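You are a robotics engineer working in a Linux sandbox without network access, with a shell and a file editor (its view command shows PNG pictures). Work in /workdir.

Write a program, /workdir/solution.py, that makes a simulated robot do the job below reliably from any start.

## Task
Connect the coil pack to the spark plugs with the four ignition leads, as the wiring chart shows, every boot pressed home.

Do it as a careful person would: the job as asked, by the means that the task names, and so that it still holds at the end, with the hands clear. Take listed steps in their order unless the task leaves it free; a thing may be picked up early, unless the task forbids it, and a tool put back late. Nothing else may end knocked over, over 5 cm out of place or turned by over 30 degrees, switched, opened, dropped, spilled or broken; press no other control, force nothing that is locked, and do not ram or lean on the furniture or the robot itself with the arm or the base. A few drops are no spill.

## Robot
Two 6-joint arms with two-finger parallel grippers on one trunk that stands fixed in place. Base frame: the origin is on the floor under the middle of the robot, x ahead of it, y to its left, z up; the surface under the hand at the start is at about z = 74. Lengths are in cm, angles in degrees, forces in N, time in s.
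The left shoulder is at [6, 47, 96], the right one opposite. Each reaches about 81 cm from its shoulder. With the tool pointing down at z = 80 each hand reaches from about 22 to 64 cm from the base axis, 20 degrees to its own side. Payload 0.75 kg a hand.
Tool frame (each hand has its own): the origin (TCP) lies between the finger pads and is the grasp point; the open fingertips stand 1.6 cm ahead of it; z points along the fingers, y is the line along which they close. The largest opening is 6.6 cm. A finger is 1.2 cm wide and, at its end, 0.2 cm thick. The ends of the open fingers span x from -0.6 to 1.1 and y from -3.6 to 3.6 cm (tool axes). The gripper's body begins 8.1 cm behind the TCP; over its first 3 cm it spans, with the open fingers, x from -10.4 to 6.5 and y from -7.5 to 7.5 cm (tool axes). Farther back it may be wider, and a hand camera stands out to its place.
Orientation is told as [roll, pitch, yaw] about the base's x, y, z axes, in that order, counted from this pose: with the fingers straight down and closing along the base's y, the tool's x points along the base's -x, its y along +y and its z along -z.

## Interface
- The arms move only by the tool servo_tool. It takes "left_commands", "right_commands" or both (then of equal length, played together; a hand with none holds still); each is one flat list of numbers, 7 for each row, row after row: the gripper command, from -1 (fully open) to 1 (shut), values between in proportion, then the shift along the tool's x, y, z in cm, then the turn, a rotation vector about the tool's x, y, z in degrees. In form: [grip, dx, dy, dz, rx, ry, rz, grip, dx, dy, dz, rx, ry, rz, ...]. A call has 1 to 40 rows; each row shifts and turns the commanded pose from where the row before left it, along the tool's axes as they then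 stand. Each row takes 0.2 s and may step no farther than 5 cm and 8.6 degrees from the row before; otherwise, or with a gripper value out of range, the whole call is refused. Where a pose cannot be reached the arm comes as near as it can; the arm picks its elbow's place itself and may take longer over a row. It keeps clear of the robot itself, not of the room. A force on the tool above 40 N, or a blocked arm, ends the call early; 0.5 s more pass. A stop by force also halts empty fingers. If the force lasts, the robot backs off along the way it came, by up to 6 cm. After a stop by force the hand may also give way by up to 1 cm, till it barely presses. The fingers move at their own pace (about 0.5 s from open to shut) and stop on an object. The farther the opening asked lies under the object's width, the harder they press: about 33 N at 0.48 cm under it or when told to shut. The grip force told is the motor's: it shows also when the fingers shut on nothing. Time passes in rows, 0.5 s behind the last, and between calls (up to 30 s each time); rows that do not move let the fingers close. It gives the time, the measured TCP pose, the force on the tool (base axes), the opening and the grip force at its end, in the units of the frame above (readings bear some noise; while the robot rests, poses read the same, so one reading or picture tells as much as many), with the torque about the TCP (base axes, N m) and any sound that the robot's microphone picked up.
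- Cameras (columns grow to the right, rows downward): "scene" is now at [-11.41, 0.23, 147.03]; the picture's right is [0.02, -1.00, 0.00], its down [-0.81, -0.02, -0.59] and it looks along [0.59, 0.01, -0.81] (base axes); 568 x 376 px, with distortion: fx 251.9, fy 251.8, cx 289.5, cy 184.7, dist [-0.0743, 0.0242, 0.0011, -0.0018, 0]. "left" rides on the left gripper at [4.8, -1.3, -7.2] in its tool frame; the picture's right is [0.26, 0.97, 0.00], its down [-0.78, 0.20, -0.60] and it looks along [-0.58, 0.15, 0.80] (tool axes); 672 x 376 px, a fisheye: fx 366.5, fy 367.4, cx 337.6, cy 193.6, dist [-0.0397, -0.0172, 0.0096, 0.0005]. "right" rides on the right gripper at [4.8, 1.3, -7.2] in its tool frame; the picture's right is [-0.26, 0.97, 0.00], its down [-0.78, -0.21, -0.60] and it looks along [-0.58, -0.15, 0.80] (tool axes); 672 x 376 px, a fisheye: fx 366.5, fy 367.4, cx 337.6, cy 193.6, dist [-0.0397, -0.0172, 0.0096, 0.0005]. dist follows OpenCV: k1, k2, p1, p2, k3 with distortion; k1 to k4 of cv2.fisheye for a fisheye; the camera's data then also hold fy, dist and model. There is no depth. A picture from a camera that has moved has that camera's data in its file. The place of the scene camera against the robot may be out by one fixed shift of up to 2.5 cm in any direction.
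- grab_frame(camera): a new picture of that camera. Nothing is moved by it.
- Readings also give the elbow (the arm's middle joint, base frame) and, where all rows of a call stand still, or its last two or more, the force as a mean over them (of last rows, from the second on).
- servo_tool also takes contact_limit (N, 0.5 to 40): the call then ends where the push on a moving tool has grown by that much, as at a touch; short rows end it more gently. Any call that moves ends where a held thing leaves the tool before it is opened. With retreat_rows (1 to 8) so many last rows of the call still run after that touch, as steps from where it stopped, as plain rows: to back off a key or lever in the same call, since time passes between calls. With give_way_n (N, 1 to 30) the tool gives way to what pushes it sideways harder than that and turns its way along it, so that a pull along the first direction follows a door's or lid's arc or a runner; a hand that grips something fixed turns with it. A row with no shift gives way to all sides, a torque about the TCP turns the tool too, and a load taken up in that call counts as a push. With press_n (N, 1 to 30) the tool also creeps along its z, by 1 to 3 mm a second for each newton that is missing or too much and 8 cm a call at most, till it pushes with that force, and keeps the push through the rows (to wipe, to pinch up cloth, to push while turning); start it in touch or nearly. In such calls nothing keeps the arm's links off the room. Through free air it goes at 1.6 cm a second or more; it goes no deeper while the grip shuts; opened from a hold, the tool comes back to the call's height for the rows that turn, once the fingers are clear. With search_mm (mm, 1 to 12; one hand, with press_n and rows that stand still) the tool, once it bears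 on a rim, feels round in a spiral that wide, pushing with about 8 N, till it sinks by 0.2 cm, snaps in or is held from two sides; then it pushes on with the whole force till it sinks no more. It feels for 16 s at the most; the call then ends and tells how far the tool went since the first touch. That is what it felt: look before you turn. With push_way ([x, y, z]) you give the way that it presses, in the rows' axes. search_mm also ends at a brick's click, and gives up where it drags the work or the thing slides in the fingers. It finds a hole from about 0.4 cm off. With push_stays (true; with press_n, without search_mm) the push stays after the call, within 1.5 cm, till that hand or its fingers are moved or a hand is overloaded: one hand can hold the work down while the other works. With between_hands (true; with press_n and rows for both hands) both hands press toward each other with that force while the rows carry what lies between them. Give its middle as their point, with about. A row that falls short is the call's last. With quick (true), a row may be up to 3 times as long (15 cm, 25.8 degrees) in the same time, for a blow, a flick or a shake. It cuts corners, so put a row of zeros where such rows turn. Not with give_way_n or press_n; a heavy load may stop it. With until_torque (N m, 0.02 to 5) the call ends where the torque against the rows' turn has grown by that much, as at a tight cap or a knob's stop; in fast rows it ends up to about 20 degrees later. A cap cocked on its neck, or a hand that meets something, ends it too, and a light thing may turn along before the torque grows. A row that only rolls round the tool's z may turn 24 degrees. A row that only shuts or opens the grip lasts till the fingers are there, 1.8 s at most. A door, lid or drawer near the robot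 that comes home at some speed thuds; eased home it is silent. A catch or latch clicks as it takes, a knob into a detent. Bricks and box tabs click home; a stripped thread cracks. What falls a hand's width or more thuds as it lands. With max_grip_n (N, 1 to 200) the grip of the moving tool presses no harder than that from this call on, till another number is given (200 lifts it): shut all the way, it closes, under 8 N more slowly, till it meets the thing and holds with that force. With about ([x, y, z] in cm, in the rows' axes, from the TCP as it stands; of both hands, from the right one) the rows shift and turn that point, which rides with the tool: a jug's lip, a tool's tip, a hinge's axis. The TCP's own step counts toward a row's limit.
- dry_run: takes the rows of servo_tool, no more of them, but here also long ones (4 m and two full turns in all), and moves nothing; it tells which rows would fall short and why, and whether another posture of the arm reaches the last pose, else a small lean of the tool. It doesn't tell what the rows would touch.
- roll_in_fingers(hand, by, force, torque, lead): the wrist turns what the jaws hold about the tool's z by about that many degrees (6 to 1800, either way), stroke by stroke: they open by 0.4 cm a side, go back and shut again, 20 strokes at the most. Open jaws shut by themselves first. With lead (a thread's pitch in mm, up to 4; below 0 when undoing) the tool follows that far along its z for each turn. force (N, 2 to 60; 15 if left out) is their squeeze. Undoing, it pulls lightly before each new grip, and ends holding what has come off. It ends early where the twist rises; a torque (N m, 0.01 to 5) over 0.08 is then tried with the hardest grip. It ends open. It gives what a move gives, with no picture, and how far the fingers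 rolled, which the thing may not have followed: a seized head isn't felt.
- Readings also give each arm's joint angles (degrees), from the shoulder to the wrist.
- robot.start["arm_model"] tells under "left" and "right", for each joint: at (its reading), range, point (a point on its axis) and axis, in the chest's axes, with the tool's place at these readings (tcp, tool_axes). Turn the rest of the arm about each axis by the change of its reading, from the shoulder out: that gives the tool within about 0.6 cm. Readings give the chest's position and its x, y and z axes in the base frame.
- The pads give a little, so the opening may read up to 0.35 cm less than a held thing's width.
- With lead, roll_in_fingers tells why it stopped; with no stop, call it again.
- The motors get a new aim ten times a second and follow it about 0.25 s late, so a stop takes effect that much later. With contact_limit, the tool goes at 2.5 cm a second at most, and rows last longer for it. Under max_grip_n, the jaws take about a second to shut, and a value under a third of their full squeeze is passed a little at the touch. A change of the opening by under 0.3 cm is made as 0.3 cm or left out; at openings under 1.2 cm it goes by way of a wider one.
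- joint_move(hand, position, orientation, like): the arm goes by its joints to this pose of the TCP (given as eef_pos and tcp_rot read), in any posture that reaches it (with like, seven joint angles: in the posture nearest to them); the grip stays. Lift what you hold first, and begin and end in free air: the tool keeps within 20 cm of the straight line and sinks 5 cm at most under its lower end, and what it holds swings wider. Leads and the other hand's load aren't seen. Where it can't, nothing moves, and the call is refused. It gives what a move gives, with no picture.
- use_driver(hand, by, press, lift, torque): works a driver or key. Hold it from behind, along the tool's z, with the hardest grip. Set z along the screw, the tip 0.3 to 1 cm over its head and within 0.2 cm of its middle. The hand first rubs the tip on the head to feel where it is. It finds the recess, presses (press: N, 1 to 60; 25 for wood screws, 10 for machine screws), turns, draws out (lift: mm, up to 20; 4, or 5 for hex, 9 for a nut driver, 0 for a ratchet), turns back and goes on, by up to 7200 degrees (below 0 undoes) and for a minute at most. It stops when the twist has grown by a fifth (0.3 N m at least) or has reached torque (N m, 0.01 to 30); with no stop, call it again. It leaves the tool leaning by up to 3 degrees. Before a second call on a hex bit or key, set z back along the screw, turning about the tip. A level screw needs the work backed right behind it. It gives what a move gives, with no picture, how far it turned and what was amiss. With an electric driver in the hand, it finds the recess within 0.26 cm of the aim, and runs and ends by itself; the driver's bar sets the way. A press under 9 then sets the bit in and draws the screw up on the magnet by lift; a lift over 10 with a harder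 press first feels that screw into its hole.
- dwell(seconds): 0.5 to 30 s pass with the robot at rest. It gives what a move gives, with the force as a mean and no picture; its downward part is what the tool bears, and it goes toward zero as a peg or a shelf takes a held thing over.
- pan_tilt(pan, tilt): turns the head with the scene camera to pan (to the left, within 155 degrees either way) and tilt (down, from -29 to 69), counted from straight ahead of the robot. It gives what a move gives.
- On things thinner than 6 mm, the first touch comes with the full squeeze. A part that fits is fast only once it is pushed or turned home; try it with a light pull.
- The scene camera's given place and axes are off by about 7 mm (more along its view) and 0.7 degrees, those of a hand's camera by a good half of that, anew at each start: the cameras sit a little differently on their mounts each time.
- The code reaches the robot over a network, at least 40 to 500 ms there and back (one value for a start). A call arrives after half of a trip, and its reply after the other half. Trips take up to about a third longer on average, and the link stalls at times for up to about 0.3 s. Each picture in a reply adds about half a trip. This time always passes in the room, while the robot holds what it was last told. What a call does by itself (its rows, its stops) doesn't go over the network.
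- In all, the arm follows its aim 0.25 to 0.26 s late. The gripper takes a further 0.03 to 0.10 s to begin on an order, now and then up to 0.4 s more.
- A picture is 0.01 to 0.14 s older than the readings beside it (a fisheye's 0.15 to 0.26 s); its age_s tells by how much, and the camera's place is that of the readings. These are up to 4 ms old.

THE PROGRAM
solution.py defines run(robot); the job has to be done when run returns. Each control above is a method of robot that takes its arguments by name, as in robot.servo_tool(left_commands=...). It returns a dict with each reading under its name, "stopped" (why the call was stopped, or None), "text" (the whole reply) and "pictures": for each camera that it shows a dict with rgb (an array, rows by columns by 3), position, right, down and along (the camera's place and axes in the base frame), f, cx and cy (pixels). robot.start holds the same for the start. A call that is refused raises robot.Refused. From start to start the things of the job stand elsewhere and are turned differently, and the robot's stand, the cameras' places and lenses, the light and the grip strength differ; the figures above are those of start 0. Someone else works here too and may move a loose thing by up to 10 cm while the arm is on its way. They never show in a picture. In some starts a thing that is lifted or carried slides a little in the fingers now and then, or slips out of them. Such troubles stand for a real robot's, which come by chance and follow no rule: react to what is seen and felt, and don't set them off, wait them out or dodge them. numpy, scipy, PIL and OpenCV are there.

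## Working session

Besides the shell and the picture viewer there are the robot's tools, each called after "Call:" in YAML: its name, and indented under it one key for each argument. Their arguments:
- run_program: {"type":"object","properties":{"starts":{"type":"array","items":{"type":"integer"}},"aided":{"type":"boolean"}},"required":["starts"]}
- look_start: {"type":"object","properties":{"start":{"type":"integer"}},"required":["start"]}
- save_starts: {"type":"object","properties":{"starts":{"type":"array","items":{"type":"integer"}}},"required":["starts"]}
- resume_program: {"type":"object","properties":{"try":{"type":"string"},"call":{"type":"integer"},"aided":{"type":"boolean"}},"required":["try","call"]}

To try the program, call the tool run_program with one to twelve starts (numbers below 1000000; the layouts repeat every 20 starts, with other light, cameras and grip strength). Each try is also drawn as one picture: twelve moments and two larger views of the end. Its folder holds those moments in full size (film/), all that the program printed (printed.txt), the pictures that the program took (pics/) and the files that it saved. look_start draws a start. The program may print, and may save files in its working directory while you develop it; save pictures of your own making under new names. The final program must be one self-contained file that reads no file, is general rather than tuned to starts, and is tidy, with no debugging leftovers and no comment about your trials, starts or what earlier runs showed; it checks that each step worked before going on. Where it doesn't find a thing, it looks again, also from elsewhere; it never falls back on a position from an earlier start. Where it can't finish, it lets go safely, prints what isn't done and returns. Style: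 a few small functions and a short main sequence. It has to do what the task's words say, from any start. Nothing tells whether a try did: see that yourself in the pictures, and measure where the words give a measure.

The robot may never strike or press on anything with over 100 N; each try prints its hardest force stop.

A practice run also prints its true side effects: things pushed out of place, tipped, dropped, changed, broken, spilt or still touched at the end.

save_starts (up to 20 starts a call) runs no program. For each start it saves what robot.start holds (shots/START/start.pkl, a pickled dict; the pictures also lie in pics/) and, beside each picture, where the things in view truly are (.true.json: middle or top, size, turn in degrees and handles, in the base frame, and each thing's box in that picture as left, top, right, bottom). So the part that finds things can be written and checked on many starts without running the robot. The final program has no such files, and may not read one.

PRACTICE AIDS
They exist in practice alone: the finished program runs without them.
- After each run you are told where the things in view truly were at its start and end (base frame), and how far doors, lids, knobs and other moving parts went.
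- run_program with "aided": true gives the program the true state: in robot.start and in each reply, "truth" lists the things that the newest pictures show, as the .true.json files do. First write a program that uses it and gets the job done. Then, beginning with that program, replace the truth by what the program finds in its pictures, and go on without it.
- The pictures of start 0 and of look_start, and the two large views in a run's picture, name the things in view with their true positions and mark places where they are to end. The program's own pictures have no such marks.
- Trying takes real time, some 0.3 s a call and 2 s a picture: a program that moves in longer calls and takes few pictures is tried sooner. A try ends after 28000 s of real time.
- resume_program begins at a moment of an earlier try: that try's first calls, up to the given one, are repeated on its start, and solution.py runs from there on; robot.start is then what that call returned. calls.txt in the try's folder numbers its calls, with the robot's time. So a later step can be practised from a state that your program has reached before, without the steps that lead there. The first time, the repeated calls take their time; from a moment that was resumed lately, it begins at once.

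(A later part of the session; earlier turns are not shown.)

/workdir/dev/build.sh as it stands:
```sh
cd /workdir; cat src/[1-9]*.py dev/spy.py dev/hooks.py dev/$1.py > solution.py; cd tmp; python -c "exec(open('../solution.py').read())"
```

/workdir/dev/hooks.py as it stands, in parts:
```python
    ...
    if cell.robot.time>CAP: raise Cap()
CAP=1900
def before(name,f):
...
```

```bash
cd /workdir; cat src/30_arm.py src/40_room.py
```

```text
# ---------------------------------------------------------------- the arms

FLANGE = np.array([[0.0, 0.0, 1.0], [0.0, 1.0, 0.0], [-1.0, 0.0, 0.0]])
MID_POSTURE = np.array([55.0, 25.0, 80.0, 0.0, 70.0, 20.0])
ERROR_DOUBT = np.r_[1.2, 1.0, 1.2, 3.0, 2.0, 3.0, [0.3] * 6, [0.4] * 3, [0.35] * 3]
SAG = np.array([0.0, -0.6, -0.2, 0.0, 0.0, 0.0])  # the lead that a joint needs against gravity
FRICTION = np.array([0.25, 0.55, 0.45, 0.25, 0.2, 0.3])  # and against its friction
WIDEST = 6.6
HAND_BOXES = np.array([[[-2.3, -7.7, -10], [2.3, 7.7, -7.5]], [[2.3, -2.5, -9.5], [6.5, 2.5, -7.2]],
                       [[-10.4, -3, -13.5], [0, 3, -10]], [[-3.5, -3.5, -22], [3.5, 3.5, -10]]])
HAND_POINTS = np.vstack([grid(*map(np.linspace, low, high, np.int_((high - low) / 3.2) + 2)) for low, high in HAND_BOXES])
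FINGER = np.array([[1.6, -0.5, 1.1, 0.25], [0, -0.9, 1.5, 0.9], [-1.5, -1.4, 1.9, 1.6], [-3, -2, 2.4, 2.3],
                   [-5.3, -2.7, 3.1, 2.8]])  # sections: z, from x, to x, thickness


def finger_sections(z):
    return [np.interp(-z, -FINGER[:, 0], FINGER[:, k]) for k in (1, 2, 3)]


def finger_points(opening):
    """Points along the edges of both fingers, in the tool frame."""
    z = np.array([1.6, 0.8, 0, -1, -2, -3.2, -4.5, -6])
    x0, x1, thick = finger_sections(z)
    return np.vstack([np.column_stack([x, side * (opening / 2 + out * thick), z])
                      for side in (-1, 1) for x in (x0, x1) for out in (0, 1)])


def finger_boxes(opening, slices):
    """Both fingers as stacks of boxes in the tool frame."""
    z = 1.6 - 9.1 * np.linspace(0, 1, slices + 1) ** 1.5
    x0, x1, thick = finger_sections((z[1:] + z[:-1]) / 2)
    inner = np.full(slices, opening / 2)
    return np.vstack([np.transpose([[x0, y0, z[1:]], [x1, y1, z[:-1]]], (2, 0, 1))
                      for y0, y1 in ((inner, inner + thick), (-inner - thick, -inner))])


def hand_boxes(opening):
    """The hand as boxes in the tool frame, with the gap between its fingers filled."""
    one, other = np.split(finger_boxes(opening, 5), 2)
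    return np.vstack([HAND_BOXES, np.stack([other[:, 0], one[:, 1]], 1)])


class Arm:
    """One arm. Its poses and joint angles q are the true ones: readings corrected by the calibration."""

    def __init__(self, robot, side):
        model = robot.start["arm_model"][side]
        points = np.array(model["point"])
        upper = points[3] - points[1]
        self.robot, self.side, self.sign = robot, side, 1 if side == "left" else -1
        self.mirror = np.array([-self.sign, 1, 1, -self.sign, 1, -self.sign])
        self.shoulder = points[1] + robot.start["chest position"]
        self.lengths = norm(upper), norm(points[5] - points[3]), norm(model["tcp"] - points[5])
        self.bend = np.degrees(np.arctan2(norm(upper[:2]), upper[2])) * np.sign(upper[0]) - model["at"][1]
        self.limits = np.delete(model["range"], 2, 0) + np.array([7, -7])
        self.errors = np.zeros(18)  # joint offsets, joint slopes, the camera's turn and shift on its mount
        self.reading, self.opening, self.heard = robot.start, WIDEST, ""
        self.aim = self.read_pose()
        self.field = View(robot.start["pictures"][side])  # the camera's field of view, in the tool frame
        self.field.T = self.mount = inv(self.aim) @ self.field.T
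        self.field.block(np.eye(4), finger_boxes(WIDEST - 0.3, 20))
        self.trail = None  # the postures since the thing in the fingers was picked up

    def chain(self, q):
        """The elbow, the wrist and the tool's pose."""
        a = np.moveaxis(q * self.mirror, -1, 0)
        base = spin(2, a[0])
        elbow = self.shoulder + (base @ spin(1, a[1] + self.bend - 90))[..., 0] * self.lengths[0]
        fore = base @ spin(1, a[1] + a[2] - 90)
        wrist = elbow + fore[..., 0] * self.lengths[1]
        hand = fore @ spin(0, a[3]) @ spin(1, a[4]) @ spin(0, a[5])
        return elbow, wrist, pose(hand @ FLANGE, wrist + hand[..., 0] * self.lengths[2])

    def tool(self, q):
        return self.chain(q)[2]

    def solve(self, T):
        """The joint angles for a pose, with the elbow up and the wrist bent forward; a stretched arm if too far."""
        upper, fore, hand = self.lengths
        x, y, z = np.moveaxis(apply(T, [0, 0, -hand]) - self.shoulder, -1, 0)
        fold = np.arccos(np.clip((x * x + y * y + z * z - upper ** 2 - fore ** 2) / (2 * upper * fore), -1, 1))
        lean = np.arctan2(np.hypot(x, y), z) - np.arctan2(fore * np.sin(fold), upper + fore * np.cos(fold))
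        swing, lean, fold = np.degrees([np.arctan2(y, x), lean, fold])
        M = transposed(spin(2, swing) @ spin(1, lean + fold - 90)) @ T[..., :3, :3] @ FLANGE.T
        M = np.moveaxis(M, (-2, -1), (0, 1))
        wrist = np.arctan2(M[1, 0], -M[2, 0]), np.arccos(np.clip(M[0, 0], -1, 1)), np.arctan2(M[0, 1], M[0, 2])
        return np.stack([swing, lean - self.bend, fold + self.bend, *np.degrees(wrist)], -1) * self.mirror

    def ease(self, q):
        """How many degrees the joints are from their limits and from a stretched elbow or wrist."""
        inside = np.minimum(q - self.limits[:, 0], self.limits[:, 1] - q).min(-1)
        return np.minimum.reduce([inside, q[..., 2] - 27, q[..., 4] - 12, 150 - q[..., 2]])

    def slip(self, q, errors=None):
        """What the true joint angles have beyond their readings."""
        errors = self.errors if errors is None else errors
        return errors[:6] + errors[6:12] * np.radians(q - MID_POSTURE)

    def camera(self, q_read, errors=None):
        errors = self.errors if errors is None else errors
        return self.tool(q_read + self.slip(q_read, errors)) @ self.mount @ nudge(errors[12:])

    def read(self, name):
        return self.reading[f"{self.side}_{name}"]

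    def read_pose(self):
        R = Rotation.from_euler("xyz", self.read("tcp_rot"), degrees=True).as_matrix()
        return pose(R @ TOOL_DOWN, self.read("eef_pos"))

    @property
    def q(self):
        q = self.solve(self.read_pose())
        return q + self.slip(q)

    @property
    def T(self):
        return self.tool(self.q)

    def relax(self):
        """Sets the commanded pose to where the arm is, which ends any push."""
        self.aim = self.read_pose()
        angles = Rotation.from_matrix(self.aim[:3, :3] @ TOOL_DOWN).as_euler("xyz", degrees=True)
        with suppress(self.robot.Refused):
            self.reading = self.robot.joint_move(hand=self.side, position=self.aim[:3, 3].tolist(),
                                                 orientation=angles.tolist(), like=self.read("joint angles"))

    def send(self, poses, **options):
        """Plays commanded poses, one a row."""
        rows = []
        for B in poses:
            d = gap(self.aim, B)
            n = int(max(1, np.ceil(norm(d[:3]) / 8.4), np.ceil(norm(d[3:]) / 4.8)))
            start = self.aim
            for k in range(1, n + 1):
                step = gap(self.aim, start @ nudge(d * k / n))
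                rows.append([1 - 2 * self.opening / WIDEST, *step[3:], *step[:3]])
                self.aim = start @ nudge(d * k / n)
        for i in range(0, len(rows), 40):
            commands = {self.side + "_commands": np.ravel(rows[i:i + 40]).tolist()}
            self.reading = self.robot.servo_tool(**commands, **options)
            self.heard = str(self.reading.get("heard"))
            stopped = self.reading["stopped"] or "out of reach" in self.reading["text"] and "out of reach"
            if stopped:
                self.relax()
                raise Trouble(f"the {self.side} arm was stopped ({stopped})")

    def follow(self, path, **options):
        """Runs through true joint angles, leading each joint by what it trails."""
        if self.trail:
            self.trail += list(path)
        lead = SAG + FRICTION * np.tanh(np.diff([self.q, *path], axis=0) / 0.15)
        self.send(self.tool(path - self.slip(path - self.slip(path)) + lead), **options)

    def line(self, T, step=2.0, **options):
        self.follow(self.solve(between(self.T, T, step)), **options)

    def retrace(self):
        """Goes back the way it came since it picked something up."""
        trail, self.trail = np.array(self.trail), None
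        self.follow(trail[np.abs(trail - self.q).max(1).argmin()::-1])

    def fingers(self, opening):
        self.opening = opening
        self.send([self.aim] * 2)

    def correct(self, point, goal, R, fine=0.03):
        """One command that takes a point of the tool frame to the goal, with a lead against the joints' friction."""
        q, read, ordered = self.q, self.solve(self.read_pose()), self.solve(self.aim)
        need = self.solve(pose(R, goal - R @ point)) - q
        need[3:] *= np.abs(need[3:]) > 0.4
        need[:3] = 0
        here = apply(self.tool(q + need), point)
        J = (apply(self.tool(q + need + np.eye(6)[:3]), point) - here).T
        need[:3] = np.linalg.solve(J, goal - here)
        least = SAG + 0.6 * FRICTION * np.sign(need)
        lead = np.where(need > 0, np.maximum(ordered - read, least), np.minimum(ordered - read, least))
        lead = np.clip(lead, SAG - 3 * FRICTION, SAG + 3 * FRICTION)
        moves = np.abs(need) * np.r_[norm(J, axis=0), 1, 1, 1] > fine
        self.send([self.tool(np.where(moves, read + need + lead, ordered))])

    def settle(self, point, goal, R, within, tries=8):
        """Works a point of the tool frame onto the goal. Returns how far off it stays."""
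        for _ in range(tries):
            if norm(goal - apply(self.T, point)) < within:
                break
            self.correct(point, goal, R, within / 2)
        return norm(goal - apply(self.T, point))

    def press(self, force, R, twist=0.0, circle=0.0):
        """Pushes straight down, holding the orientation R but twisting to and fro or circling, which frees what would
        jam. Tells whether something snapped."""
        phases = np.r_[0, 0, 0, np.arange(45, 721, 45), 0, 0]
        places = self.aim[:3, 3] + circle * spin(2, phases)[..., 0] * (phases > 0)[:, None]
        with suppress(Trouble):
            self.send(pose(spin(2, twist * np.sin(np.radians(phases))) @ R, places),
                      press_n=force, push_way=(-UP @ self.aim[:3, :3]).tolist(), give_way_n=1)
        self.aim = self.read_pose()
        return "snap" in self.heard


# ---------------------------------------------------------------- moving about and looking

ROBOT_BOXES = np.array([[[-40, -65, 0], [18.5, 65, 83]], [[-2, 39, 0], [14, 55, 100]], [[-2, -55, 0], [14, -39, 100]]])


class Cell:
    """The robot and what it knows of the room."""

    def __init__(self, robot):
        self.robot = robot
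        self.arms = [Arm(robot, "left"), Arm(robot, "right")]
        self.random = np.random.default_rng(0)
        self.engine = self.chart = self.wiring = None
        self.sightings = []
        self.fitted = {}  # the leads on the engine, by well
        self.loose = {arm: [] for arm in self.arms}  # the leads that lie about
        self.home = set()  # the wells and towers whose boots are pressed home
        self.mishaps = []  # the tool poses at which something went wrong
        self.mind()

    def other(self, arm):
        return self.arms[arm is self.arms[0]]

    def hole(self, name):
        return apply(self.engine, {**WELLS, **TOWERS}[name])

    def mind(self, **exceptions):
        """Makes the known leads the obstacles."""
        leads = itertools.chain(self.fitted.values(), *self.loose.values())
        self.obstacles = cKDTree(np.vstack([np.zeros(3)] + [lead.points(**exceptions) for lead in leads]))

    def from_things(self, points):
        """Each point's distance from the engine and the chart; from anywhere these may be, till they are found."""
        if self.engine is None:
            return points[..., 2] - TABLE - 10
        local = apply(inv(self.engine), points)
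        if self.chart is None:
            chart = np.maximum(0.85 * (8.5 - local[..., 0]) + 0.4 * local[..., 2], np.abs(local[..., 1]) - 36)
            chart = np.maximum(chart, local[..., 2] - 28)
        else:
            chart = box_distance(apply(inv(self.chart), points), CHART_BOX) - 0.7
        return np.minimum(box_distance(local, ENGINE_BOXES), chart)

    def from_room(self, points):
        return np.minimum.reduce([self.from_things(points), box_distance(points, ROBOT_BOXES), points[..., 2] - TABLE])

    def from_leads(self, points, reach=4):
        return np.minimum(self.obstacles.query(points, distance_upper_bound=reach)[0], reach) - CABLE_RADIUS

    def from_arm(self, arm, points):
        elbow, wrist, T = arm.chain(arm.q)
        hand = box_distance(apply(inv(T), points), hand_boxes(arm.read("width")))
        share = np.clip(dot(points - elbow, wrist - elbow) / dot(wrist - elbow, wrist - elbow), 0, 1)
        return np.minimum(hand, norm(points - elbow - share * (wrist - elbow), axis=-1) - 4.5)

    def clearances(self, arm, q, opening, load=None):
        """How far the fingers (with their load) and the rest of the hand stay from solid things, and all from leads."""
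        elbow, wrist, T = arm.chain(q)
        carried = apply(T, np.zeros((0, 3)) if load is None else load)
        forearm = np.linspace(elbow, wrist, 7, axis=-2) - 4 * UP
        parts = np.hstack([apply(T, finger_points(opening)), carried]), np.hstack([apply(T, HAND_POINTS), forearm])
        solid = [np.minimum(self.from_room(p), self.from_arm(self.other(arm), p) - 2).min(-1) for p in parts]
        near = self.obstacles.data[cKDTree(apply(T, [0, 0, -8])).query(self.obstacles.data)[0] < 15]
        hand = box_distance(apply(inv(T), near), hand_boxes(opening)).min(-1, initial=4) - CABLE_RADIUS
        return np.stack([*solid, np.minimum(hand, self.from_leads(np.hstack([carried, forearm])).min(-1))], -1)

    def route(self, arm, goal, load=None, strain=None):
        """A way to the goal in joint space, bent to keep clear of things; None if there is none."""
        start, wanted = arm.q, np.array([2.5, 3.0, 2.0])
        least = np.minimum(self.clearances(arm, np.array([start, goal]), arm.opening, load).min(0), wanted)

        def way(bends, steps):
            t = np.linspace(0, 1, steps + 1)[:, None]
            bend = (bends[..., None, :6] * (1 - t) + bends[..., None, 6:] * t) * np.abs(np.sin(np.pi * t)) ** 0.8
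            return start + (goal - start) * t + bend

        def judge(q):
            clear = self.clearances(arm, q.reshape(-1, 6), arm.opening, load).reshape(*q.shape[:-1], 3)
            T = arm.tool(q)
            faults = short(clear, wanted) ** 2 @ [2, 2, 1] + 20 * short(clear[..., 2], 0.3)
            faults += 0.3 * short(arm.ease(q), 3) ** 2 + (strain(T) if strain else 0)
            lengths = norm(np.diff(T[..., :3, 3], axis=-2), axis=-1) + 0.1 * norm(np.diff(q, axis=-2), axis=-1)
            return ((0.3 + faults[..., 1:] + faults[..., :-1]) * lengths).sum(-1), clear.min(-2), arm.ease(q).min(-1)

        best, spread = np.zeros(12), np.tile([7, 6, 9, 12, 12, 12], 2)
        _, clear, ease = judge(way(best, 24))
        if (clear < least - 0.1).any() or ease < 0 or strain:
            bends = np.tile(grid(np.arange(-36, 37, 12), np.arange(-30, 21, 10), np.arange(-30, 46, 15), [0], [0], [0]), 2)
            for steps in (14, 17, 20, 23, 26, 30):
                elite = bends[np.argsort(judge(way(bends, steps))[0])[:8]]
                best, spread = elite[0], 0.6 * spread + 0.25 * elite.std(0)
                bends = best + spread * np.vstack([np.zeros(12), self.random.normal(size=(50, 12))])
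            _, clear, ease = judge(way(best, 30))
        if (clear[:2] < np.minimum(least[:2], 1.2) - 0.4).any() or ease < min(-4, arm.ease(start) - 1):
            return None
        fine = way(best, 200)
        effort = np.maximum(norm(np.diff(arm.tool(fine)[:, :3, 3], axis=0), axis=-1) / 3.5,
                            np.abs(np.diff(fine, axis=0)).max(-1) / 7).cumsum() * (1 if load is None else 1.5)
        shares = (1 - np.cos(np.linspace(0, np.pi, int(1.25 * effort[-1]) + 3)[1:])) / 2
        return fine[1:][np.searchsorted(effort / effort[-1], shares)]

    def travel(self, arm, goal, **options):
        path = self.route(arm, goal, **options)
        if path is None:
            raise Trouble(f"the {arm.side} arm finds no way to {arm.tool(goal)[:3, 3].round()}")
        arm.follow(path)

    def resting(self, arm):
        return arm.solve(pose(spin(2, -20 * arm.sign) @ TOOL_DOWN, [29, 40 * arm.sign, 104]))

    def rest(self, arm):
        if np.abs(arm.q - self.resting(arm)).max() > 6:
            self.travel(arm, self.resting(arm))
        arm.opening = WIDEST

    def snapshot(self, arm):
        """A picture from a hand at rest, placed by the arm's joints."""
        arm.send([arm.aim])
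        view = View(self.robot.grab_frame(camera=arm.side)["pictures"][arm.side])
        view.q_read = arm.solve(view.T @ inv(arm.mount))
        view.T = arm.camera(view.q_read)
        view.block(arm.T, finger_boxes(arm.read("width") + 0.2 * (arm.opening == 0), 20))
        return view

    def look(self, arm, anchor=True):
        """A picture from a hand that knows what is hidden in it; placed by the engine's marks where these show."""
        view, other = self.snapshot(arm), self.other(arm)
        view.block(other.T, np.vstack([HAND_BOXES, finger_boxes(other.read("width"), 12)]))
        view.block(self.engine, ENGINE_BOXES)
        if self.chart is not None:
            view.block(self.chart, CHART_BOX)
        if anchor:
            register(view, self.engine, rough=False)
        return view

    def aimed(self, arm, target, azimuth, elevation, roll, distance):
        """The joint angles that point the hand's camera at a target."""
        R = spin(2, azimuth) @ spin(1, elevation)
        eye = target - R[..., 0] * np.expand_dims(distance, -1)
        R = R @ spin(0, roll) @ FLANGE @ spin(2, 90 + 15 * arm.sign) @ spin(0, -8)
        return arm.solve(pose(R, eye) @ inv(arm.mount @ nudge(arm.errors[12:])))

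    def safe_to_look(self, arm, q):
        q = q[arm.ease(q) > 3]
        return q[(self.clearances(arm, q, WIDEST) > [4.5, 4.5, 3]).all(-1)] if len(q) else q

    def go_to_first(self, arm, postures):
        """Moves the open hand to the first of the postures that it finds a way to."""
        arm.opening = WIDEST
        path = next((p for p in (self.route(arm, q) for q in postures[:4]) if p is not None), None)
        if path is not None:
            arm.follow(path)
        return path is not None

    def viewpoints(self, arm, targets, distance, lowest):
        """Postures to look from, and what each would tell about the places of the targets."""
        n, draw = 1500, self.random.uniform
        aims = targets.mean(0) + (self.random.choice(targets, n) - targets.mean(0)) * draw(0, 0.6, (n, 1))
        q = self.aimed(arm, aims + draw(-0.12, 0.12, (n, 3)) * distance, draw(-150, 60, n) * arm.sign,
                       draw(lowest, 88, n), draw(-50, 50, n), distance * draw(1, 1.35, n))
        q = self.safe_to_look(arm, q)[:220]
        T = arm.tool(q)
        pixels, _, seen = arm.field.sight(apply(inv(T), targets))
        seen &= (np.abs(pixels / arm.field.size - 0.5) < 0.46).all(-1)
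        eyes = apply(T, arm.mount[:3, 3])[:, None]
        rays = (targets[:, None] + unit(eyes - targets)[:, :, None] * np.arange(1.6, 18, 1.1)[:, None])[seen]
        clear = np.minimum(self.from_things(rays), self.from_arm(self.other(arm), rays)).min(-1) > 0
        weights = seen * 1.0
        weights[seen] = clear * np.where(self.from_leads(rays, 1.2).min(-1) > 0.45, 1, 0.1)
        return q, knowledge(eyes, targets, weights)

    def watch(self, arms, targets, count, distance, lowest, earlier=()):
        """Takes that many more pictures, each from where it tells most about the places of the targets."""
        views = list(earlier)
        for _ in range(count):
            known = 0.05 * np.eye(3) + sum(knowledge(view.eye, targets, view.sight(targets)[2]) for view in views)
            choices = []
            for arm in arms:
                q, news = self.viewpoints(arm, targets, distance, lowest)
                gain = np.linalg.slogdet(known + news)[1].mean(-1) - 0.002 * np.abs(q - arm.q).max(-1)
                choices.append((gain.max(initial=-99), arm, q[np.argsort(-gain)]))
            for _, arm, q in sorted(choices, key=lambda choice: -choice[0]):
                if self.go_to_first(arm, q):
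                    views.append(self.look(arm))
                    break
        return views

    def calibrate(self, arm):
        """Takes a picture of the engine, and fits the engine's pose and both arms' errors to all such pictures."""
        view = self.snapshot(arm)
        covariance = register(view, self.engine, rough=True)
        if covariance is None:
            return
        weight = np.linalg.cholesky(inv(covariance + np.diag([0.1] * 3 + [0.05] * 3) ** 2)).T
        self.sightings.append((arm, view.q_read, inv(self.engine) @ view.T, weight))

        def unpack(x):
            return pose(spin(2, x[0]), [x[1], x[2], TABLE]), dict(zip(self.arms, x[3:].reshape(2, -1)))

        def misfit(x):
            E, errors = unpack(x)
            seen = [W @ gap(E @ local, a.camera(q, errors[a])) for a, q, local, W in self.sightings]
            return np.r_[np.ravel(seen), x[3:] / np.tile(ERROR_DOUBT, 2)]

        x = np.r_[turn_of(self.engine[:3, :3])[2], self.engine[:2, 3], self.arms[0].errors, self.arms[1].errors]
        self.engine, errors = unpack(least_squares(misfit, x, loss="soft_l1", f_scale=2, max_nfev=8, x_scale="jac").x)
        for a in self.arms:
            a.errors = errors[a]


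def knowledge(eye, targets, weights):
    """What a look from the eye tells about each target's place: much across the line of sight, nothing along it."""
    ray = unit(targets - eye)[..., None]
    return (np.eye(3) - ray * transposed(ray)) * (weights * (30 / norm(targets - eye, axis=-1)) ** 2)[..., None, None]


def find_engine(cell):
    """Clears the head's view and finds the engine roughly."""
    for arm in cell.arms:
        arm.relax()
        arm.line(arm.tool(cell.resting(arm)), step=3)
    for tilt in (52, 45, 60):
        cell.robot.pan_tilt(pan=0, tilt=tilt)
        cell.engine = spot_engine(View(cell.robot.grab_frame(camera="scene")["pictures"]["scene"]))
        if cell.engine is not None:
            return
    raise Trouble("the engine is not in sight")


def calibrate_arms(cell):
    """Lets each hand look at the engine from many sides, which tells how far its readings are off."""
    changes = grid((0, -12, 12, -25, 25), (0, -10, 10, -20), (0, -25, 25), (0, 4, 8))
    changes = changes[np.argsort(norm(changes / [12, 10, 25, 4], axis=-1))]
    for arm in cell.arms:
        for wish in ((25, 55, 0), (55, 35, 0), (60, 65, 70), (90, 60, 30), (-10, 40, 0), (0, 70, -60), (30, 28, -30)):
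            angles = (np.r_[wish, 28] + changes) * [-arm.sign, 1, -arm.sign, 1]
            if cell.go_to_first(arm, cell.safe_to_look(arm, cell.aimed(arm, apply(cell.engine, [-7, 0, 5]), *angles.T))):
                cell.calibrate(arm)
        cell.rest(arm)
        if sum(sighting[0] is arm for sighting in cell.sightings) < 4:
            raise Trouble(f"the {arm.side} hand's camera does not find the engine")


def find_wiring(cell):
    """Reads from the chart which tower belongs to each well."""
    place, views = np.r_[apply(cell.engine, [12, 0, 0])[:2], 0], []
    angles = grid(np.arange(-40, 41, 10), (25, 33, 41), (-25, 0, 25), (34, 38, 42))
    angles = angles[np.argsort(norm((angles - [0, 30, 0, 38]) / [15, 10, 15, 6], axis=-1))]
    for arm, aside in zip(itertools.cycle(cell.arms), (0, 0, -7, 7, 9, -9, -18, 18)):
        target = apply(chart_pose(place), [0, aside - 2, 17])
        if cell.go_to_first(arm, cell.safe_to_look(arm, cell.aimed(arm, target, *angles.T))):
            views.append(cell.look(arm))
            cell.rest(arm)
            place, count = locate_chart(views, place)
            cell.wiring = count >= 7 and len(views) > 1 and read_chart(views, chart_pose(place))
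            if cell.wiring:
                cell.chart = chart_pose(place)
                return
    raise Trouble("the wiring chart cannot be read")
```

```bash
cd /workdir; cat src/25_leads.py; sed -i 's/^CAP=1900/CAP=2400/' dev/hooks.py; sh dev/build.sh full; cat tmp/last.sh
```

```text
# ---------------------------------------------------------------- finding the leads

CABLE_RADIUS = 0.35
CABLE_LENGTH = 36


@dataclass(eq=False)
class Kind:
    """The shape of a boot. Places along it count from its tip."""
    name: str
    sections: tuple  # from, to, radius: the part that goes in, the part to hold, the neck
    colours: tuple  # place, radius, colour
    tilts: tuple  # how far the fingers may lean toward its tip, the best first
    cost: float  # what speaks against taking a lead by it

    def __post_init__(self):
        (_, self.depth, thin), (_, _, self.radius), (_, self.length, neck) = self.sections
        self.grip = self.sections[1][1] - 0.65
        sides = [(t, r, a, 0) for t0, t1, r in self.sections for t in np.linspace(t0 + 0.1, t1 - 0.1, 6) for a in (-90, 90)]
        rims = [(0.05, 0.72 * thin, a, 1) for a in (-45, -25, -8, 8, 25, 45)]
        rims += [(self.depth, self.radius, a, 1) for a in (-65, -52, -40, 40, 52, 65)]
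        self.outline = np.array(sides + rims + [(self.length, neck, a, 2) for a in (-40, -15, 15, 40)]).T


BLACK = Kind("long black boot", ((0.2, 4.75, 0.71), (4.75, 6.8, 1.29), (7.25, 8.2, 0.46)),
             ((0.7, 0.7, "dark"), (2.2, 0.7, "dark"), (3.7, 0.7, "dark"), (5.4, 0.95, "dark"), (6.2, 0.95, "dark"),
              (8.6, 0.35, "blue"), (9.4, 0.35, "blue")), (35, 39, 28, 22), 0)
GREY = Kind("short grey boot", ((0.15, 1.35, 0.31), (1.35, 3.7, 0.85), (4.1, 5.2, 0.5)),
            ((0.4, 0.25, "brass"), (0.8, 0.25, "brass"), (2.2, 0.7, "plain"), (3.2, 0.7, "plain"), (4.5, 0.45, "plain"),
             (5.6, 0.35, "blue"), (6.4, 0.35, "blue")), (37, 43, 50, 30, 22), 3)
PIECE = Kind("piece of cable", ((0, 0.5, CABLE_RADIUS), (0.5, 1.85, CABLE_RADIUS), (1.85, 2.4, CABLE_RADIUS)),
             ((0.3, 0.35, "blue"), (1.2, 0.35, "blue"), (2.1, 0.35, "blue")), (15,), 8)


@dataclass(eq=False)
class Boot:
    kind: Kind
    tip: np.ndarray
    way: np.ndarray  # from the cable toward the tip
    score: float = 0.0
    squash: np.ndarray = field(default_factory=lambda: np.eye(3))  # how a grip flattens it

    def at(self, place):
        return self.tip - np.multiply.outer(place, self.way)

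    @property
    def middle(self):
        return self.at(self.kind.grip)

    @property
    def across(self):
        return np.linalg.svd(self.way[None])[2][1:]

    def moved(self, T):
        return Boot(self.kind, apply(T, self.tip), T[:3, :3] @ self.way, self.score)

    def points(self):
        """Points a cable's radius under the surface."""
        ring = spin(2, np.arange(0, 360, 60))[:, 0, :2] @ self.across
        return np.vstack([self.at(t) + ring * (r - CABLE_RADIUS)
                          for t0, t1, r in self.kind.sections for t in np.linspace(t0 + 0.3, t1 - 0.3, int(t1 - t0) + 1)])


@dataclass(eq=False)
class Lead:
    black: Boot
    cable: np.ndarray  # from the black boot on
    grey: Boot = None

    @cached_property
    def pieces(self):
        """Places to pinch the cable, toward the black boot and toward the grey one."""
        def near(cable):
            ways = unit(cable[:-2] - cable[2:])
            return [Boot(PIECE, cable[i + 1] + PIECE.grip * ways[i], ways[i]) for i in (1, 4, 7)]
        return near(self.cable), near(self.cable[::-1])

    def moved(self, T):
        return Lead(self.black.moved(T), apply(T, self.cable), self.grey and self.grey.moved(T))

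    def points(self, aimed_at=None, carried=None):
        """Points all over the lead, without what the hand is after and without what a carried part drags along."""
        boots, cable = [boot for boot in (self.black, self.grey) if boot], self.cable
        near_black, near_grey = self.pieces
        if carried in [self.black, *near_black]:
            return np.zeros((0, 3))
        if carried in boots + near_grey:
            boots, cable = boots[:1], cable[:6]
        if aimed_at in boots + near_black + near_grey:
            boots = [boot for boot in boots if boot is not aimed_at]
            cable = cable[norm(cable - aimed_at.at(aimed_at.kind.length), axis=-1) > (3.5 if aimed_at.kind is PIECE else 2.5)]
        return np.vstack([cable] + [boot.points() for boot in boots])

    def course(self):
        """The middle line from tip to tip, five points a cm."""
        line = np.vstack([self.black.at(np.arange(8.0)), self.cable] + ([self.grey.at(np.arange(4.0, -1, -1))] if self.grey else []))
        return np.linspace(line[:-1], line[1:], 5, endpoint=False, axis=1).reshape(-1, 3)


@lru_cache(maxsize=40)
def colour_map(view, colour):
    """How many pixels deep each pixel lies in a patch of the colour; negative outside."""
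    r, g, b = cv2.GaussianBlur(view.rgb, (0, 0), 0.7).transpose(2, 0, 1)
    warmth = (r - b) / (r + b + 20)
    mask = {"blue": warmth < -0.2, "brass": warmth > 0.33, "plain": (np.abs(warmth + 0.04) < 0.12) & (g > 55),
            "dark": (np.abs(warmth) < 0.2) & (g < 95)}[colour]
    inside, outside = (cv2.distanceTransform(m.astype(np.uint8), cv2.DIST_L2, 5) for m in (mask, ~mask))
    return cv2.GaussianBlur(np.minimum(inside, 99) - np.minimum(outside, 99), (0, 0), 0.7)


@lru_cache(maxsize=20)
def edge_map(view, blur):
    """Thin edges, smeared by blur pixels, as vectors at twice the angle of their normals."""
    image = cv2.GaussianBlur(16 * np.sqrt(view.rgb), (0, 0), 1.0)
    gradient = cv2.Sobel(image, -1, 1, 0) + 1j * cv2.Sobel(image, -1, 0, 1)
    doubled = (gradient ** 2).mean(-1)
    slope = np.sqrt(doubled) * 16
    thin = cv2.Canny(slope.real.astype(np.int16), slope.imag.astype(np.int16), 80, 120, L2gradient=True) > 0
    edges = thin * doubled / (np.abs(doubled) + 20 ** 2)
    return cv2.GaussianBlur(np.dstack([edges.real, edges.imag]).astype(np.float32), (0, 0), blur) * 2.5 * blur


def evidence(views, points, radius, colour):
    """How well the views agree that a rod of this colour runs through the points: from -2 to 1."""
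    total = 0
    for view in views:
        pixels, scale, seen = view.sight(points)
        value = np.clip(sample(colour_map(view, colour), pixels) * scale / radius, -2, 1)
        if colour == "blue":
            value = np.maximum(value, np.where(sample(colour_map(view, "dark"), pixels) > 0, -0.7, -2))
        total = total + np.stack([value * seen, seen])
    return total[0] / np.maximum(total[1] + 0.5, 2.5)


def colour_score(views, kind, tips, ways):
    return np.mean([evidence(views, tips - t * ways, r, colour) for t, r, colour in kind.colours], 0)


def edge_score(view, kind, tips, ways, blur, squash=np.eye(3)):
    """The share of the boot's outline that lies on edges of the picture, smeared by blur cm."""
    t, r, angle, role = kind.outline[..., None]
    tips, ways = tips[:, None], ways[:, None]
    axis = tips - t * ways
    to_eye = view.eye - axis
    near = (to_eye - ways * dot(to_eye, ways)) @ inv(squash)
    angle = np.where(role == 0, np.sign(angle) * np.arccos(r / np.maximum(norm(near, axis=-1, keepdims=True), 2)),
                     np.radians(angle))
    near = unit(near) * np.where((role == 1) & (dot(to_eye, ways) > 0), -1, 1)
    side = np.cross(ways, near)
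    points = axis + r * (near * np.cos(angle) + side * np.sin(angle)) @ squash
    along = np.where(role == 0, ways, (side * np.cos(angle) - near * np.sin(angle)) @ squash)
    pixels, scale, seen = view.sight(points)
    u, v = np.moveaxis(unit(view.pixels(points + 0.05 * along) - pixels), -1, 0)
    edges = sample(edge_map(view, max(1, round(blur / np.median(scale)))), pixels)
    return (np.minimum(edges[..., 0] * (v * v - u * u) - edges[..., 1] * 2 * u * v, 1) * seen).mean(-1)


def fit_boot(views, boot, cm=0.3, degrees=8, prior=None):
    """The pose near the given one that best fits the pictures, found by narrowing random search."""
    kind, random = boot.kind, np.random.default_rng(0)
    mean, spread = np.zeros(5), np.diag([cm] * 3 + [np.radians(degrees)] * 2) ** 2
    for blur in np.repeat([0.25, 0.12, 0.06], 5):
        x = random.multivariate_normal(mean, spread, 200)
        ways = unit(boot.way + x[:, 3:] @ boot.across)
        tips = boot.middle + x[:, :3] + kind.grip * ways
        scores = 0.4 * colour_score(views, kind, tips, ways) + (prior(tips, ways) if prior else 0)
        scores += np.sort([edge_score(view, kind, tips, ways, blur, boot.squash) for view in views], 0)[-4:].mean(0)
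        elite = x[np.argsort(scores)[-30:]]
        mean, spread = elite.mean(0), 0.3 * spread + 0.7 * (elite - mean).T @ (elite - mean) / 30
    return Boot(kind, tips[scores.argmax()], ways[scores.argmax()], scores.max())


def spot_cables(view):
    """Points on the table where a scene picture shows long thin blue things."""
    r, _, b = view.rgb.transpose(2, 0, 1)
    cold = (b - r) / (b + r + 20)
    thin = cv2.morphologyEx(cold, cv2.MORPH_TOPHAT, np.ones((7, 7)))
    points = view.on_plane(np.argwhere((cold > 0.03) & (thin > 0.17))[:, ::-1], UP * (TABLE + 0.5))
    points = points[(np.abs(points - [44, 0, TABLE]) < [26, 64, 1]).all(-1)]
    points = points[best_apart(points, points[:, 0], 2, 200)]
    return points[(norm(points[:, None] - points, axis=-1) < 9).sum(-1) > 5]


def blue_cloud(views, low, high):
    """Points on cables within a box."""
    points = grid(*map(np.arange, low, high, [0.75] * 3))
    points = points[evidence(views, points, CABLE_RADIUS, "blue") > -0.3]
    points = (points[:, None] + grid(*[(-0.25, 0, 0.25)] * 3)).reshape(-1, 3)
    scores = evidence(views, points, CABLE_RADIUS, "blue")
    return points[scores > 0.25][best_apart(points[scores > 0.25], scores[scores > 0.25], 0.55, 600)]


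def directions(count):
    """Unit vectors spread evenly over the sphere."""
    z, angle = np.linspace(-1, 1, count), np.arange(count) * np.pi * (3 - 5 ** 0.5)
    return np.column_stack([np.sqrt(1 - z * z) * np.cos(angle), np.sqrt(1 - z * z) * np.sin(angle), z])


def find_boots(views, kind, cloud, least=0.45):
    """The boots of this kind in which cables of the cloud end."""
    ways = np.tile(directions(400), (len(cloud), 1))
    tips = np.repeat(cloud, 400, 0) + (kind.length + 0.4) * ways
    scores = np.zeros(len(tips))
    for t, r, colour in kind.colours[::-1]:
        scores += evidence(views, tips - t * ways, r, colour)
        keep = np.argsort(scores)[-max(len(scores) // 2, 500):]
        tips, ways, scores = tips[keep], ways[keep], scores[keep]
    scores = scores / len(kind.colours) + np.mean([edge_score(view, kind, tips, ways, 0.25) for view in views], 0)
    seeds = [i for i in best_apart(tips - kind.grip * ways, scores, 1.5, 6) if scores[i] > 0.2]
    boots = [fit_boot(views, Boot(kind, tips[i], ways[i])) for i in seeds]
    order = best_apart(np.array([b.middle for b in boots]), [b.score for b in boots], 1.6 * kind.radius, 6)
    return [boots[i] for i in order if boots[i].score > least]


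def trace(views, black, greys):
    """The lead that begins in a black boot: its cable, a point a cm, and which of the grey boots it ends in."""
    bends = np.vstack([[0, 0, 0], 0.15 * directions(14), 0.33 * directions(30), 0.55 * directions(40)])
    paths, ways, scores = black.at(black.kind.length)[None, None], -black.way[None], np.zeros(1)
    endings = []
    for length in range(1, CABLE_LENGTH + 3):
        onward = unit(ways[:, None] + bends)
        points = paths[:, -1:] + onward
        gain = evidence(views, points, CABLE_RADIUS, "blue") - 3 * (1 - dot(onward, ways[:, None])[..., 0])
        gain -= 3 * np.maximum(TABLE - points[..., 2], 0)
        if length > 5:
            gain -= (norm(points[:, :, None] - paths[:, None, :-4], axis=-1) < 0.6).any(-1)
        scores = (scores[:, None] + gain).ravel()
        points, onward = points.reshape(-1, 3), onward.reshape(-1, 3)
        keep = np.argsort(scores)[-2500:]
        keep = keep[best_apart(np.c_[points, onward][keep], scores[keep], 0.35, 80)]
        paths = np.concatenate([paths[keep // len(bends)], points[keep, None]], 1)
        ways, scores = onward[keep], scores[keep]
        for grey in greys if length >= CABLE_LENGTH - 2 else ():
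            miss = norm(paths[:, -1] - grey.at(grey.kind.length), axis=-1) + norm(ways - grey.way, axis=-1)
            endings += [(scores[i] - 3 * miss[i], paths[i], grey) for i in np.flatnonzero(miss < 1.5)]
        if length == CABLE_LENGTH:
            endings.append((scores[0] - 12, paths[0], None))
    return Lead(black, *max(endings, key=lambda e: e[0])[1:])
N=${1:-$(ls /workdir/runs | tail -1 | cut -c1-3)}
for R in /workdir/runs/${N}_start${2:-*}/; do echo "== $R"; grep -v "^  File\|^    r = f\|Traceback\|\^\^\^\|~~~" $R/notes.txt | grep -E "${G:-.}" | tail -${T:-200} | cut -c1-${W:-250}; done
```

Call:
run_program:
  starts: [0,6,9,19,4,13]
  aided: true

```text
start 0: the program ran to its end; ended at 1672 s after 808 calls; force stops 3, the hardest at 56 N; side effects: none; picture: runs/035_start0/film.png
truly, at the start (base frame, cm): blue ignition lead middle [43.3, 34.2, 74.8]; long black boot middle [32.2, 41.9, 75.3], turned -114.0 degrees; short grey boot middle [31.6, 36.1, 74.9], turned -112.0 degrees; blue ignition lead middle [42.9, 29.5, 74.8]; long black boot middle [29.6, 31.4, 75.3], turned -87.0 degrees; short grey boot middle [31.4, 26.8, 74.8], turned -88.0 degrees; blue ignition lead middle [43.0, -22.0, 74.6]; long black boot middle [29.5, -23.5, 75.3], turned -74.0 degrees; short grey boot middle [32.7, -27.6, 74.8], turned -74.0 degrees; blue ignition lead middle [35.9, -32.2, 74.6]; long black boot middle [22.7, -29.2, 75.3], turned -93.0 degrees; short grey boot middle [24.4, -34.1, 74.8], turned -93.0 degrees; wiring chart middle [62.4, -4.7, 87.3], turned -92.0 degrees
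truly, at the end (base frame, cm): blue ignition lead middle [36.4, 0.1, 92.1]; long black boot middle [43.0, 3.5, 80.2], turned -77.0 degrees; short grey boot middle [30.5, -5.4, 80.8], turned -55.0 degrees; blue ignition lead middle [36.6, 6.4, 92.0]; long black boot middle [43.0, 10.5, 80.2], turned 151.0 degrees; short grey boot middle [30.5, 1.8, 80.8], turned 85.0 degrees; blue ignition lead middle [35.8, -2.3, 90.4]; long black boot middle [43.0, -10.5, 80.2], turned 27.0 degrees; short grey boot middle [30.5, 5.4, 80.8], turned -104.0 degrees; blue ignition lead middle [36.7, -0.3, 91.5]; long black boot middle [43.0, -3.5, 80.2], turned 18.0 degrees; short grey boot middle [30.6, -1.8, 80.9], turned 34.0 degrees

start 6: the program ran to its end; ended at 2472 s after 1124 calls; force stops 1, the hardest at 40 N; side effects: none; picture: runs/035_start6/film.png
truly, at the start (base frame, cm): blue ignition lead middle [41.4, 31.1, 74.6]; long black boot middle [27.9, 30.8, 75.3], turned -78.0 degrees; short grey boot middle [30.7, 26.5, 74.8], turned -79.0 degrees; blue ignition lead middle [46.0, 19.4, 74.6]; long black boot middle [32.8, 22.2, 75.3], turned -91.0 degrees; short grey boot middle [34.5, 17.3, 74.8], turned -92.0 degrees; blue ignition lead middle [37.7, -32.8, 75.0]; long black boot middle [25.0, -27.9, 75.2], turned -101.0 degrees; short grey boot middle [26.2, -32.1, 74.9], turned -106.0 degrees; blue ignition lead middle [42.1, -38.0, 74.8]; long black boot middle [31.0, -45.7, 75.3], turned -46.0 degrees; short grey boot middle [35.4, -47.4, 74.8], turned -48.0 degrees; wiring chart middle [67.7, 3.9, 87.3], turned -83.0 degrees
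truly, at the end (base frame, cm): blue ignition lead middle [37.1, 0.1, 92.4]; long black boot middle [43.0, 5.5, 80.2], turned -159.0 degrees; short grey boot middle [30.5, -3.2, 80.8], turned -132.0 degrees; blue ignition lead middle [36.6, -5.9, 92.4]; long black boot middle [43.0, -1.5, 80.2], turned -121.0 degrees; short grey boot middle [30.5, -10.4, 80.8], turned -108.0 degrees; blue ignition lead middle [35.8, -8.3, 91.4]; long black boot middle [43.0, -15.5, 80.2], turned -121.0 degrees; short grey boot middle [30.5, 0.4, 80.8], turned -138.0 degrees; blue ignition lead middle [43.5, -7.0, 94.2]; long black boot middle [43.0, -8.5, 80.2], turned 17.0 degrees; short grey boot middle [46.1, -6.1, 83.5], turned 21.0 degrees
Setback: the right arm was stopped (stopped in row 1 (right hand): the force on the tool passed its limit at 40 N (the readings are from after the stop); the commanded pose is now the measured one)
Setback: the short grey boot is not in sight

start 9: the program ran to its end; ended at 1338 s after 672 calls; force stops 0; side effects: none; picture: runs/035_start9/film.png
truly, at the start (base frame, cm): blue ignition lead middle [52.2, 29.9, 74.6]; long black boot middle [40.9, 37.4, 75.3], turned -114.0 degrees; short grey boot middle [40.7, 32.3, 74.8], turned -114.0 degrees; blue ignition lead middle [60.6, 21.9, 74.6]; long black boot middle [47.0, 21.4, 75.3], turned -77.0 degrees; short grey boot middle [49.9, 17.1, 74.8], turned -78.0 degrees; blue ignition lead middle [58.2, -30.3, 74.6]; long black boot middle [44.6, -30.3, 75.3], turned -80.0 degrees; short grey boot middle [47.3, -34.7, 74.8], turned -80.0 degrees; blue ignition lead middle [53.4, -39.4, 74.6]; long black boot middle [39.9, -38.6, 75.3], turned -84.0 degrees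; short grey boot middle [42.3, -43.1, 74.8], turned -84.0 degrees
truly, at the end (base frame, cm): blue ignition lead middle [46.5, -5.0, 92.2]; long black boot middle [53.0, -1.5, 80.2], turned -114.0 degrees; short grey boot middle [40.5, -10.4, 80.8], turned -116.0 degrees; blue ignition lead middle [47.0, 0.2, 92.4]; long black boot middle [53.0, 5.5, 80.2], turned -157.0 degrees; short grey boot middle [40.5, -3.2, 80.8], turned -177.0 degrees; blue ignition lead middle [46.0, -7.6, 91.2]; long black boot middle [53.0, -15.5, 80.2], turned -36.0 degrees; short grey boot middle [40.5, 0.3, 80.8], turned -142.0 degrees; blue ignition lead middle [46.2, -6.2, 92.2]; long black boot middle [53.0, -8.5, 80.2], turned -20.0 degrees; short grey boot middle [40.6, -6.8, 80.8], turned -123.0 degrees

start 19: the program ran to its end; ended at 1608 s after 792 calls; force stops 4, the hardest at 47 N; side effects: none; picture: runs/035_start19/film.png
truly, at the start (base frame, cm): blue ignition lead middle [33.6, 38.1, 74.5]; long black boot middle [21.7, 44.0, 75.3], turned -112.0 degrees; short grey boot middle [21.7, 38.8, 74.8], turned -111.0 degrees; blue ignition lead middle [40.4, 26.8, 74.5]; long black boot middle [30.0, 34.7, 75.3], turned -125.0 degrees; short grey boot middle [28.8, 29.6, 74.8], turned -125.0 degrees; blue ignition lead middle [49.6, -16.6, 74.6]; long black boot middle [36.3, -20.2, 75.3], turned -54.0 degrees; short grey boot middle [40.6, -23.0, 74.8], turned -54.0 degrees; blue ignition lead middle [35.7, -26.7, 74.6]; long black boot middle [22.1, -25.2, 75.3], turned -81.0 degrees; short grey boot middle [24.7, -29.6, 74.8], turned -81.0 degrees; wiring chart middle [62.1, 7.9, 87.3], turned -89.0 degrees
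truly, at the end (base frame, cm): blue ignition lead middle [35.9, 5.7, 91.8]; long black boot middle [43.0, 8.5, 80.2], turned -66.0 degrees; short grey boot middle [30.5, -0.4, 80.8], turned -71.0 degrees; blue ignition lead middle [37.6, 10.5, 91.8]; long black boot middle [43.0, 15.5, 80.2], turned 147.0 degrees; short grey boot middle [30.6, 6.8, 80.8], turned 60.0 degrees; blue ignition lead middle [36.2, 2.8, 90.8]; long black boot middle [43.0, -5.5, 80.2], turned -28.0 degrees; short grey boot middle [30.5, 10.4, 80.8], turned -96.0 degrees; blue ignition lead middle [36.1, 5.0, 91.4]; long black boot middle [43.0, 1.5, 80.2], turned 21.0 degrees; short grey boot middle [30.5, 3.2, 80.8], turned 36.0 degrees
Setback: the right arm was stopped (stopped in row 2 (right hand): the force on the tool changed by as much as was asked; the commanded pose now lies on the row's line, as far along as the tool got)
Setback: the right arm was stopped (out of reach)
Setback: the right arm was stopped (out of reach)
Setback: the right arm was stopped (stopped in row 4 (right hand): the force on the tool passed its limit at 40 N (the readings are from after the stop); the commanded pose is now the measured one)

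start 4: the program ran to its end; ended at 2429 s after 1024 calls; force stops 3, the hardest at 49 N; side effects: none; picture: runs/035_start4/film.png
truly, at the start (base frame, cm): blue ignition lead middle [57.9, 30.0, 74.6]; long black boot middle [44.9, 33.8, 75.3], turned -96.0 degrees; short grey boot middle [46.3, 28.8, 74.8], turned -96.0 degrees; blue ignition lead middle [59.2, 18.0, 74.6]; long black boot middle [45.9, 20.8, 75.3], turned -92.0 degrees; short grey boot middle [47.6, 16.0, 74.8], turned -92.0 degrees; blue ignition lead middle [57.4, -31.1, 74.8]; long black boot middle [44.3, -27.9, 75.3], turned -94.0 degrees; short grey boot middle [45.8, -32.8, 74.8], turned -93.0 degrees; blue ignition lead middle [45.3, -45.7, 74.6]; long black boot middle [32.3, -42.1, 75.3], turned -95.0 degrees; short grey boot middle [33.7, -47.0, 74.8], turned -95.0 degrees
truly, at the end (base frame, cm): blue ignition lead middle [46.6, -5.4, 92.3]; long black boot middle [53.0, -1.5, 80.2], turned -120.0 degrees; short grey boot middle [40.5, -10.4, 80.8], turned -118.0 degrees; blue ignition lead middle [46.4, 1.3, 92.3]; long black boot middle [53.0, 5.5, 80.2], turned -157.0 degrees; short grey boot middle [40.5, -3.2, 80.8], turned 115.0 degrees; blue ignition lead middle [57.0, -19.6, 91.3]; long black boot middle [53.0, -15.5, 80.2], turned -24.0 degrees; short grey boot middle [54.2, -15.9, 85.9], turned -168.0 degrees; blue ignition lead middle [45.9, -7.1, 91.9]; long black boot middle [53.0, -8.5, 80.2], turned -2.0 degrees; short grey boot middle [40.5, -6.8, 80.8], turned -76.0 degrees
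Setback: the right hand has no room to plug in the short grey boot
Setback: the short grey boot is not in sight
Setback: the short grey boot is not in sight
Setback: the short grey boot is not in sight
Setback: the piece of cable is no longer where it was
Setback: the short grey boot is not in sight

start 13: the program ran to its end; ended at 2450 s after 1136 calls; force stops 0; side effects: none; picture: runs/035_start13/film.png
truly, at the start (base frame, cm): blue ignition lead middle [54.7, 50.9, 74.6]; long black boot middle [41.5, 47.7, 75.3], turned -66.0 degrees; short grey boot middle [45.1, 44.1, 74.8], turned -67.0 degrees; blue ignition lead middle [56.5, 29.2, 74.8]; long black boot middle [43.2, 31.1, 75.3], turned -86.0 degrees; short grey boot middle [45.0, 26.4, 74.8], turned -88.0 degrees; blue ignition lead middle [43.3, -21.7, 74.6]; long black boot middle [29.9, -19.6, 75.3], turned -89.0 degrees; short grey boot middle [31.9, -24.4, 74.8], turned -89.0 degrees; blue ignition lead middle [56.0, -36.8, 74.6]; long black boot middle [44.5, -29.7, 75.3], turned -111.0 degrees; short grey boot middle [44.5, -34.9, 74.8], turned -112.0 degrees; wiring chart middle [69.9, 8.8, 87.4], turned -90.0 degrees
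truly, at the end (base frame, cm): blue ignition lead middle [41.5, 5.4, 92.2]; long black boot middle [48.0, 8.5, 80.2], turned -107.0 degrees; short grey boot middle [35.5, -0.4, 80.8], turned -112.0 degrees; blue ignition lead middle [50.8, 19.5, 81.7]; long black boot middle [48.0, 15.5, 80.2], turned 155.0 degrees; short grey boot middle [38.7, 21.3, 77.3], turned -79.0 degrees; blue ignition lead middle [40.9, 3.9, 91.5]; long black boot middle [48.0, 1.5, 80.2], turned -14.0 degrees; short grey boot middle [35.5, 3.2, 80.8], turned -105.0 degrees; blue ignition lead middle [41.2, 2.8, 90.9]; long black boot middle [48.0, -5.5, 80.2], turned -12.0 degrees; short grey boot middle [35.5, 10.4, 80.8], turned -87.0 degrees
Setback: the short grey boot is not in sight
Setback: the short grey boot is not in sight
Setback: the short grey boot is not in sight
Setback: the piece of cable is no longer where it was
Setback: the short grey boot is not in sight
Setback: the short grey boot is not in sight
Setback: the piece of cable is no longer where it was
Setback: the piece of cable is no longer where it was
Setback: the short grey boot is not in sight
Setback: the short grey boot is not in sight
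```

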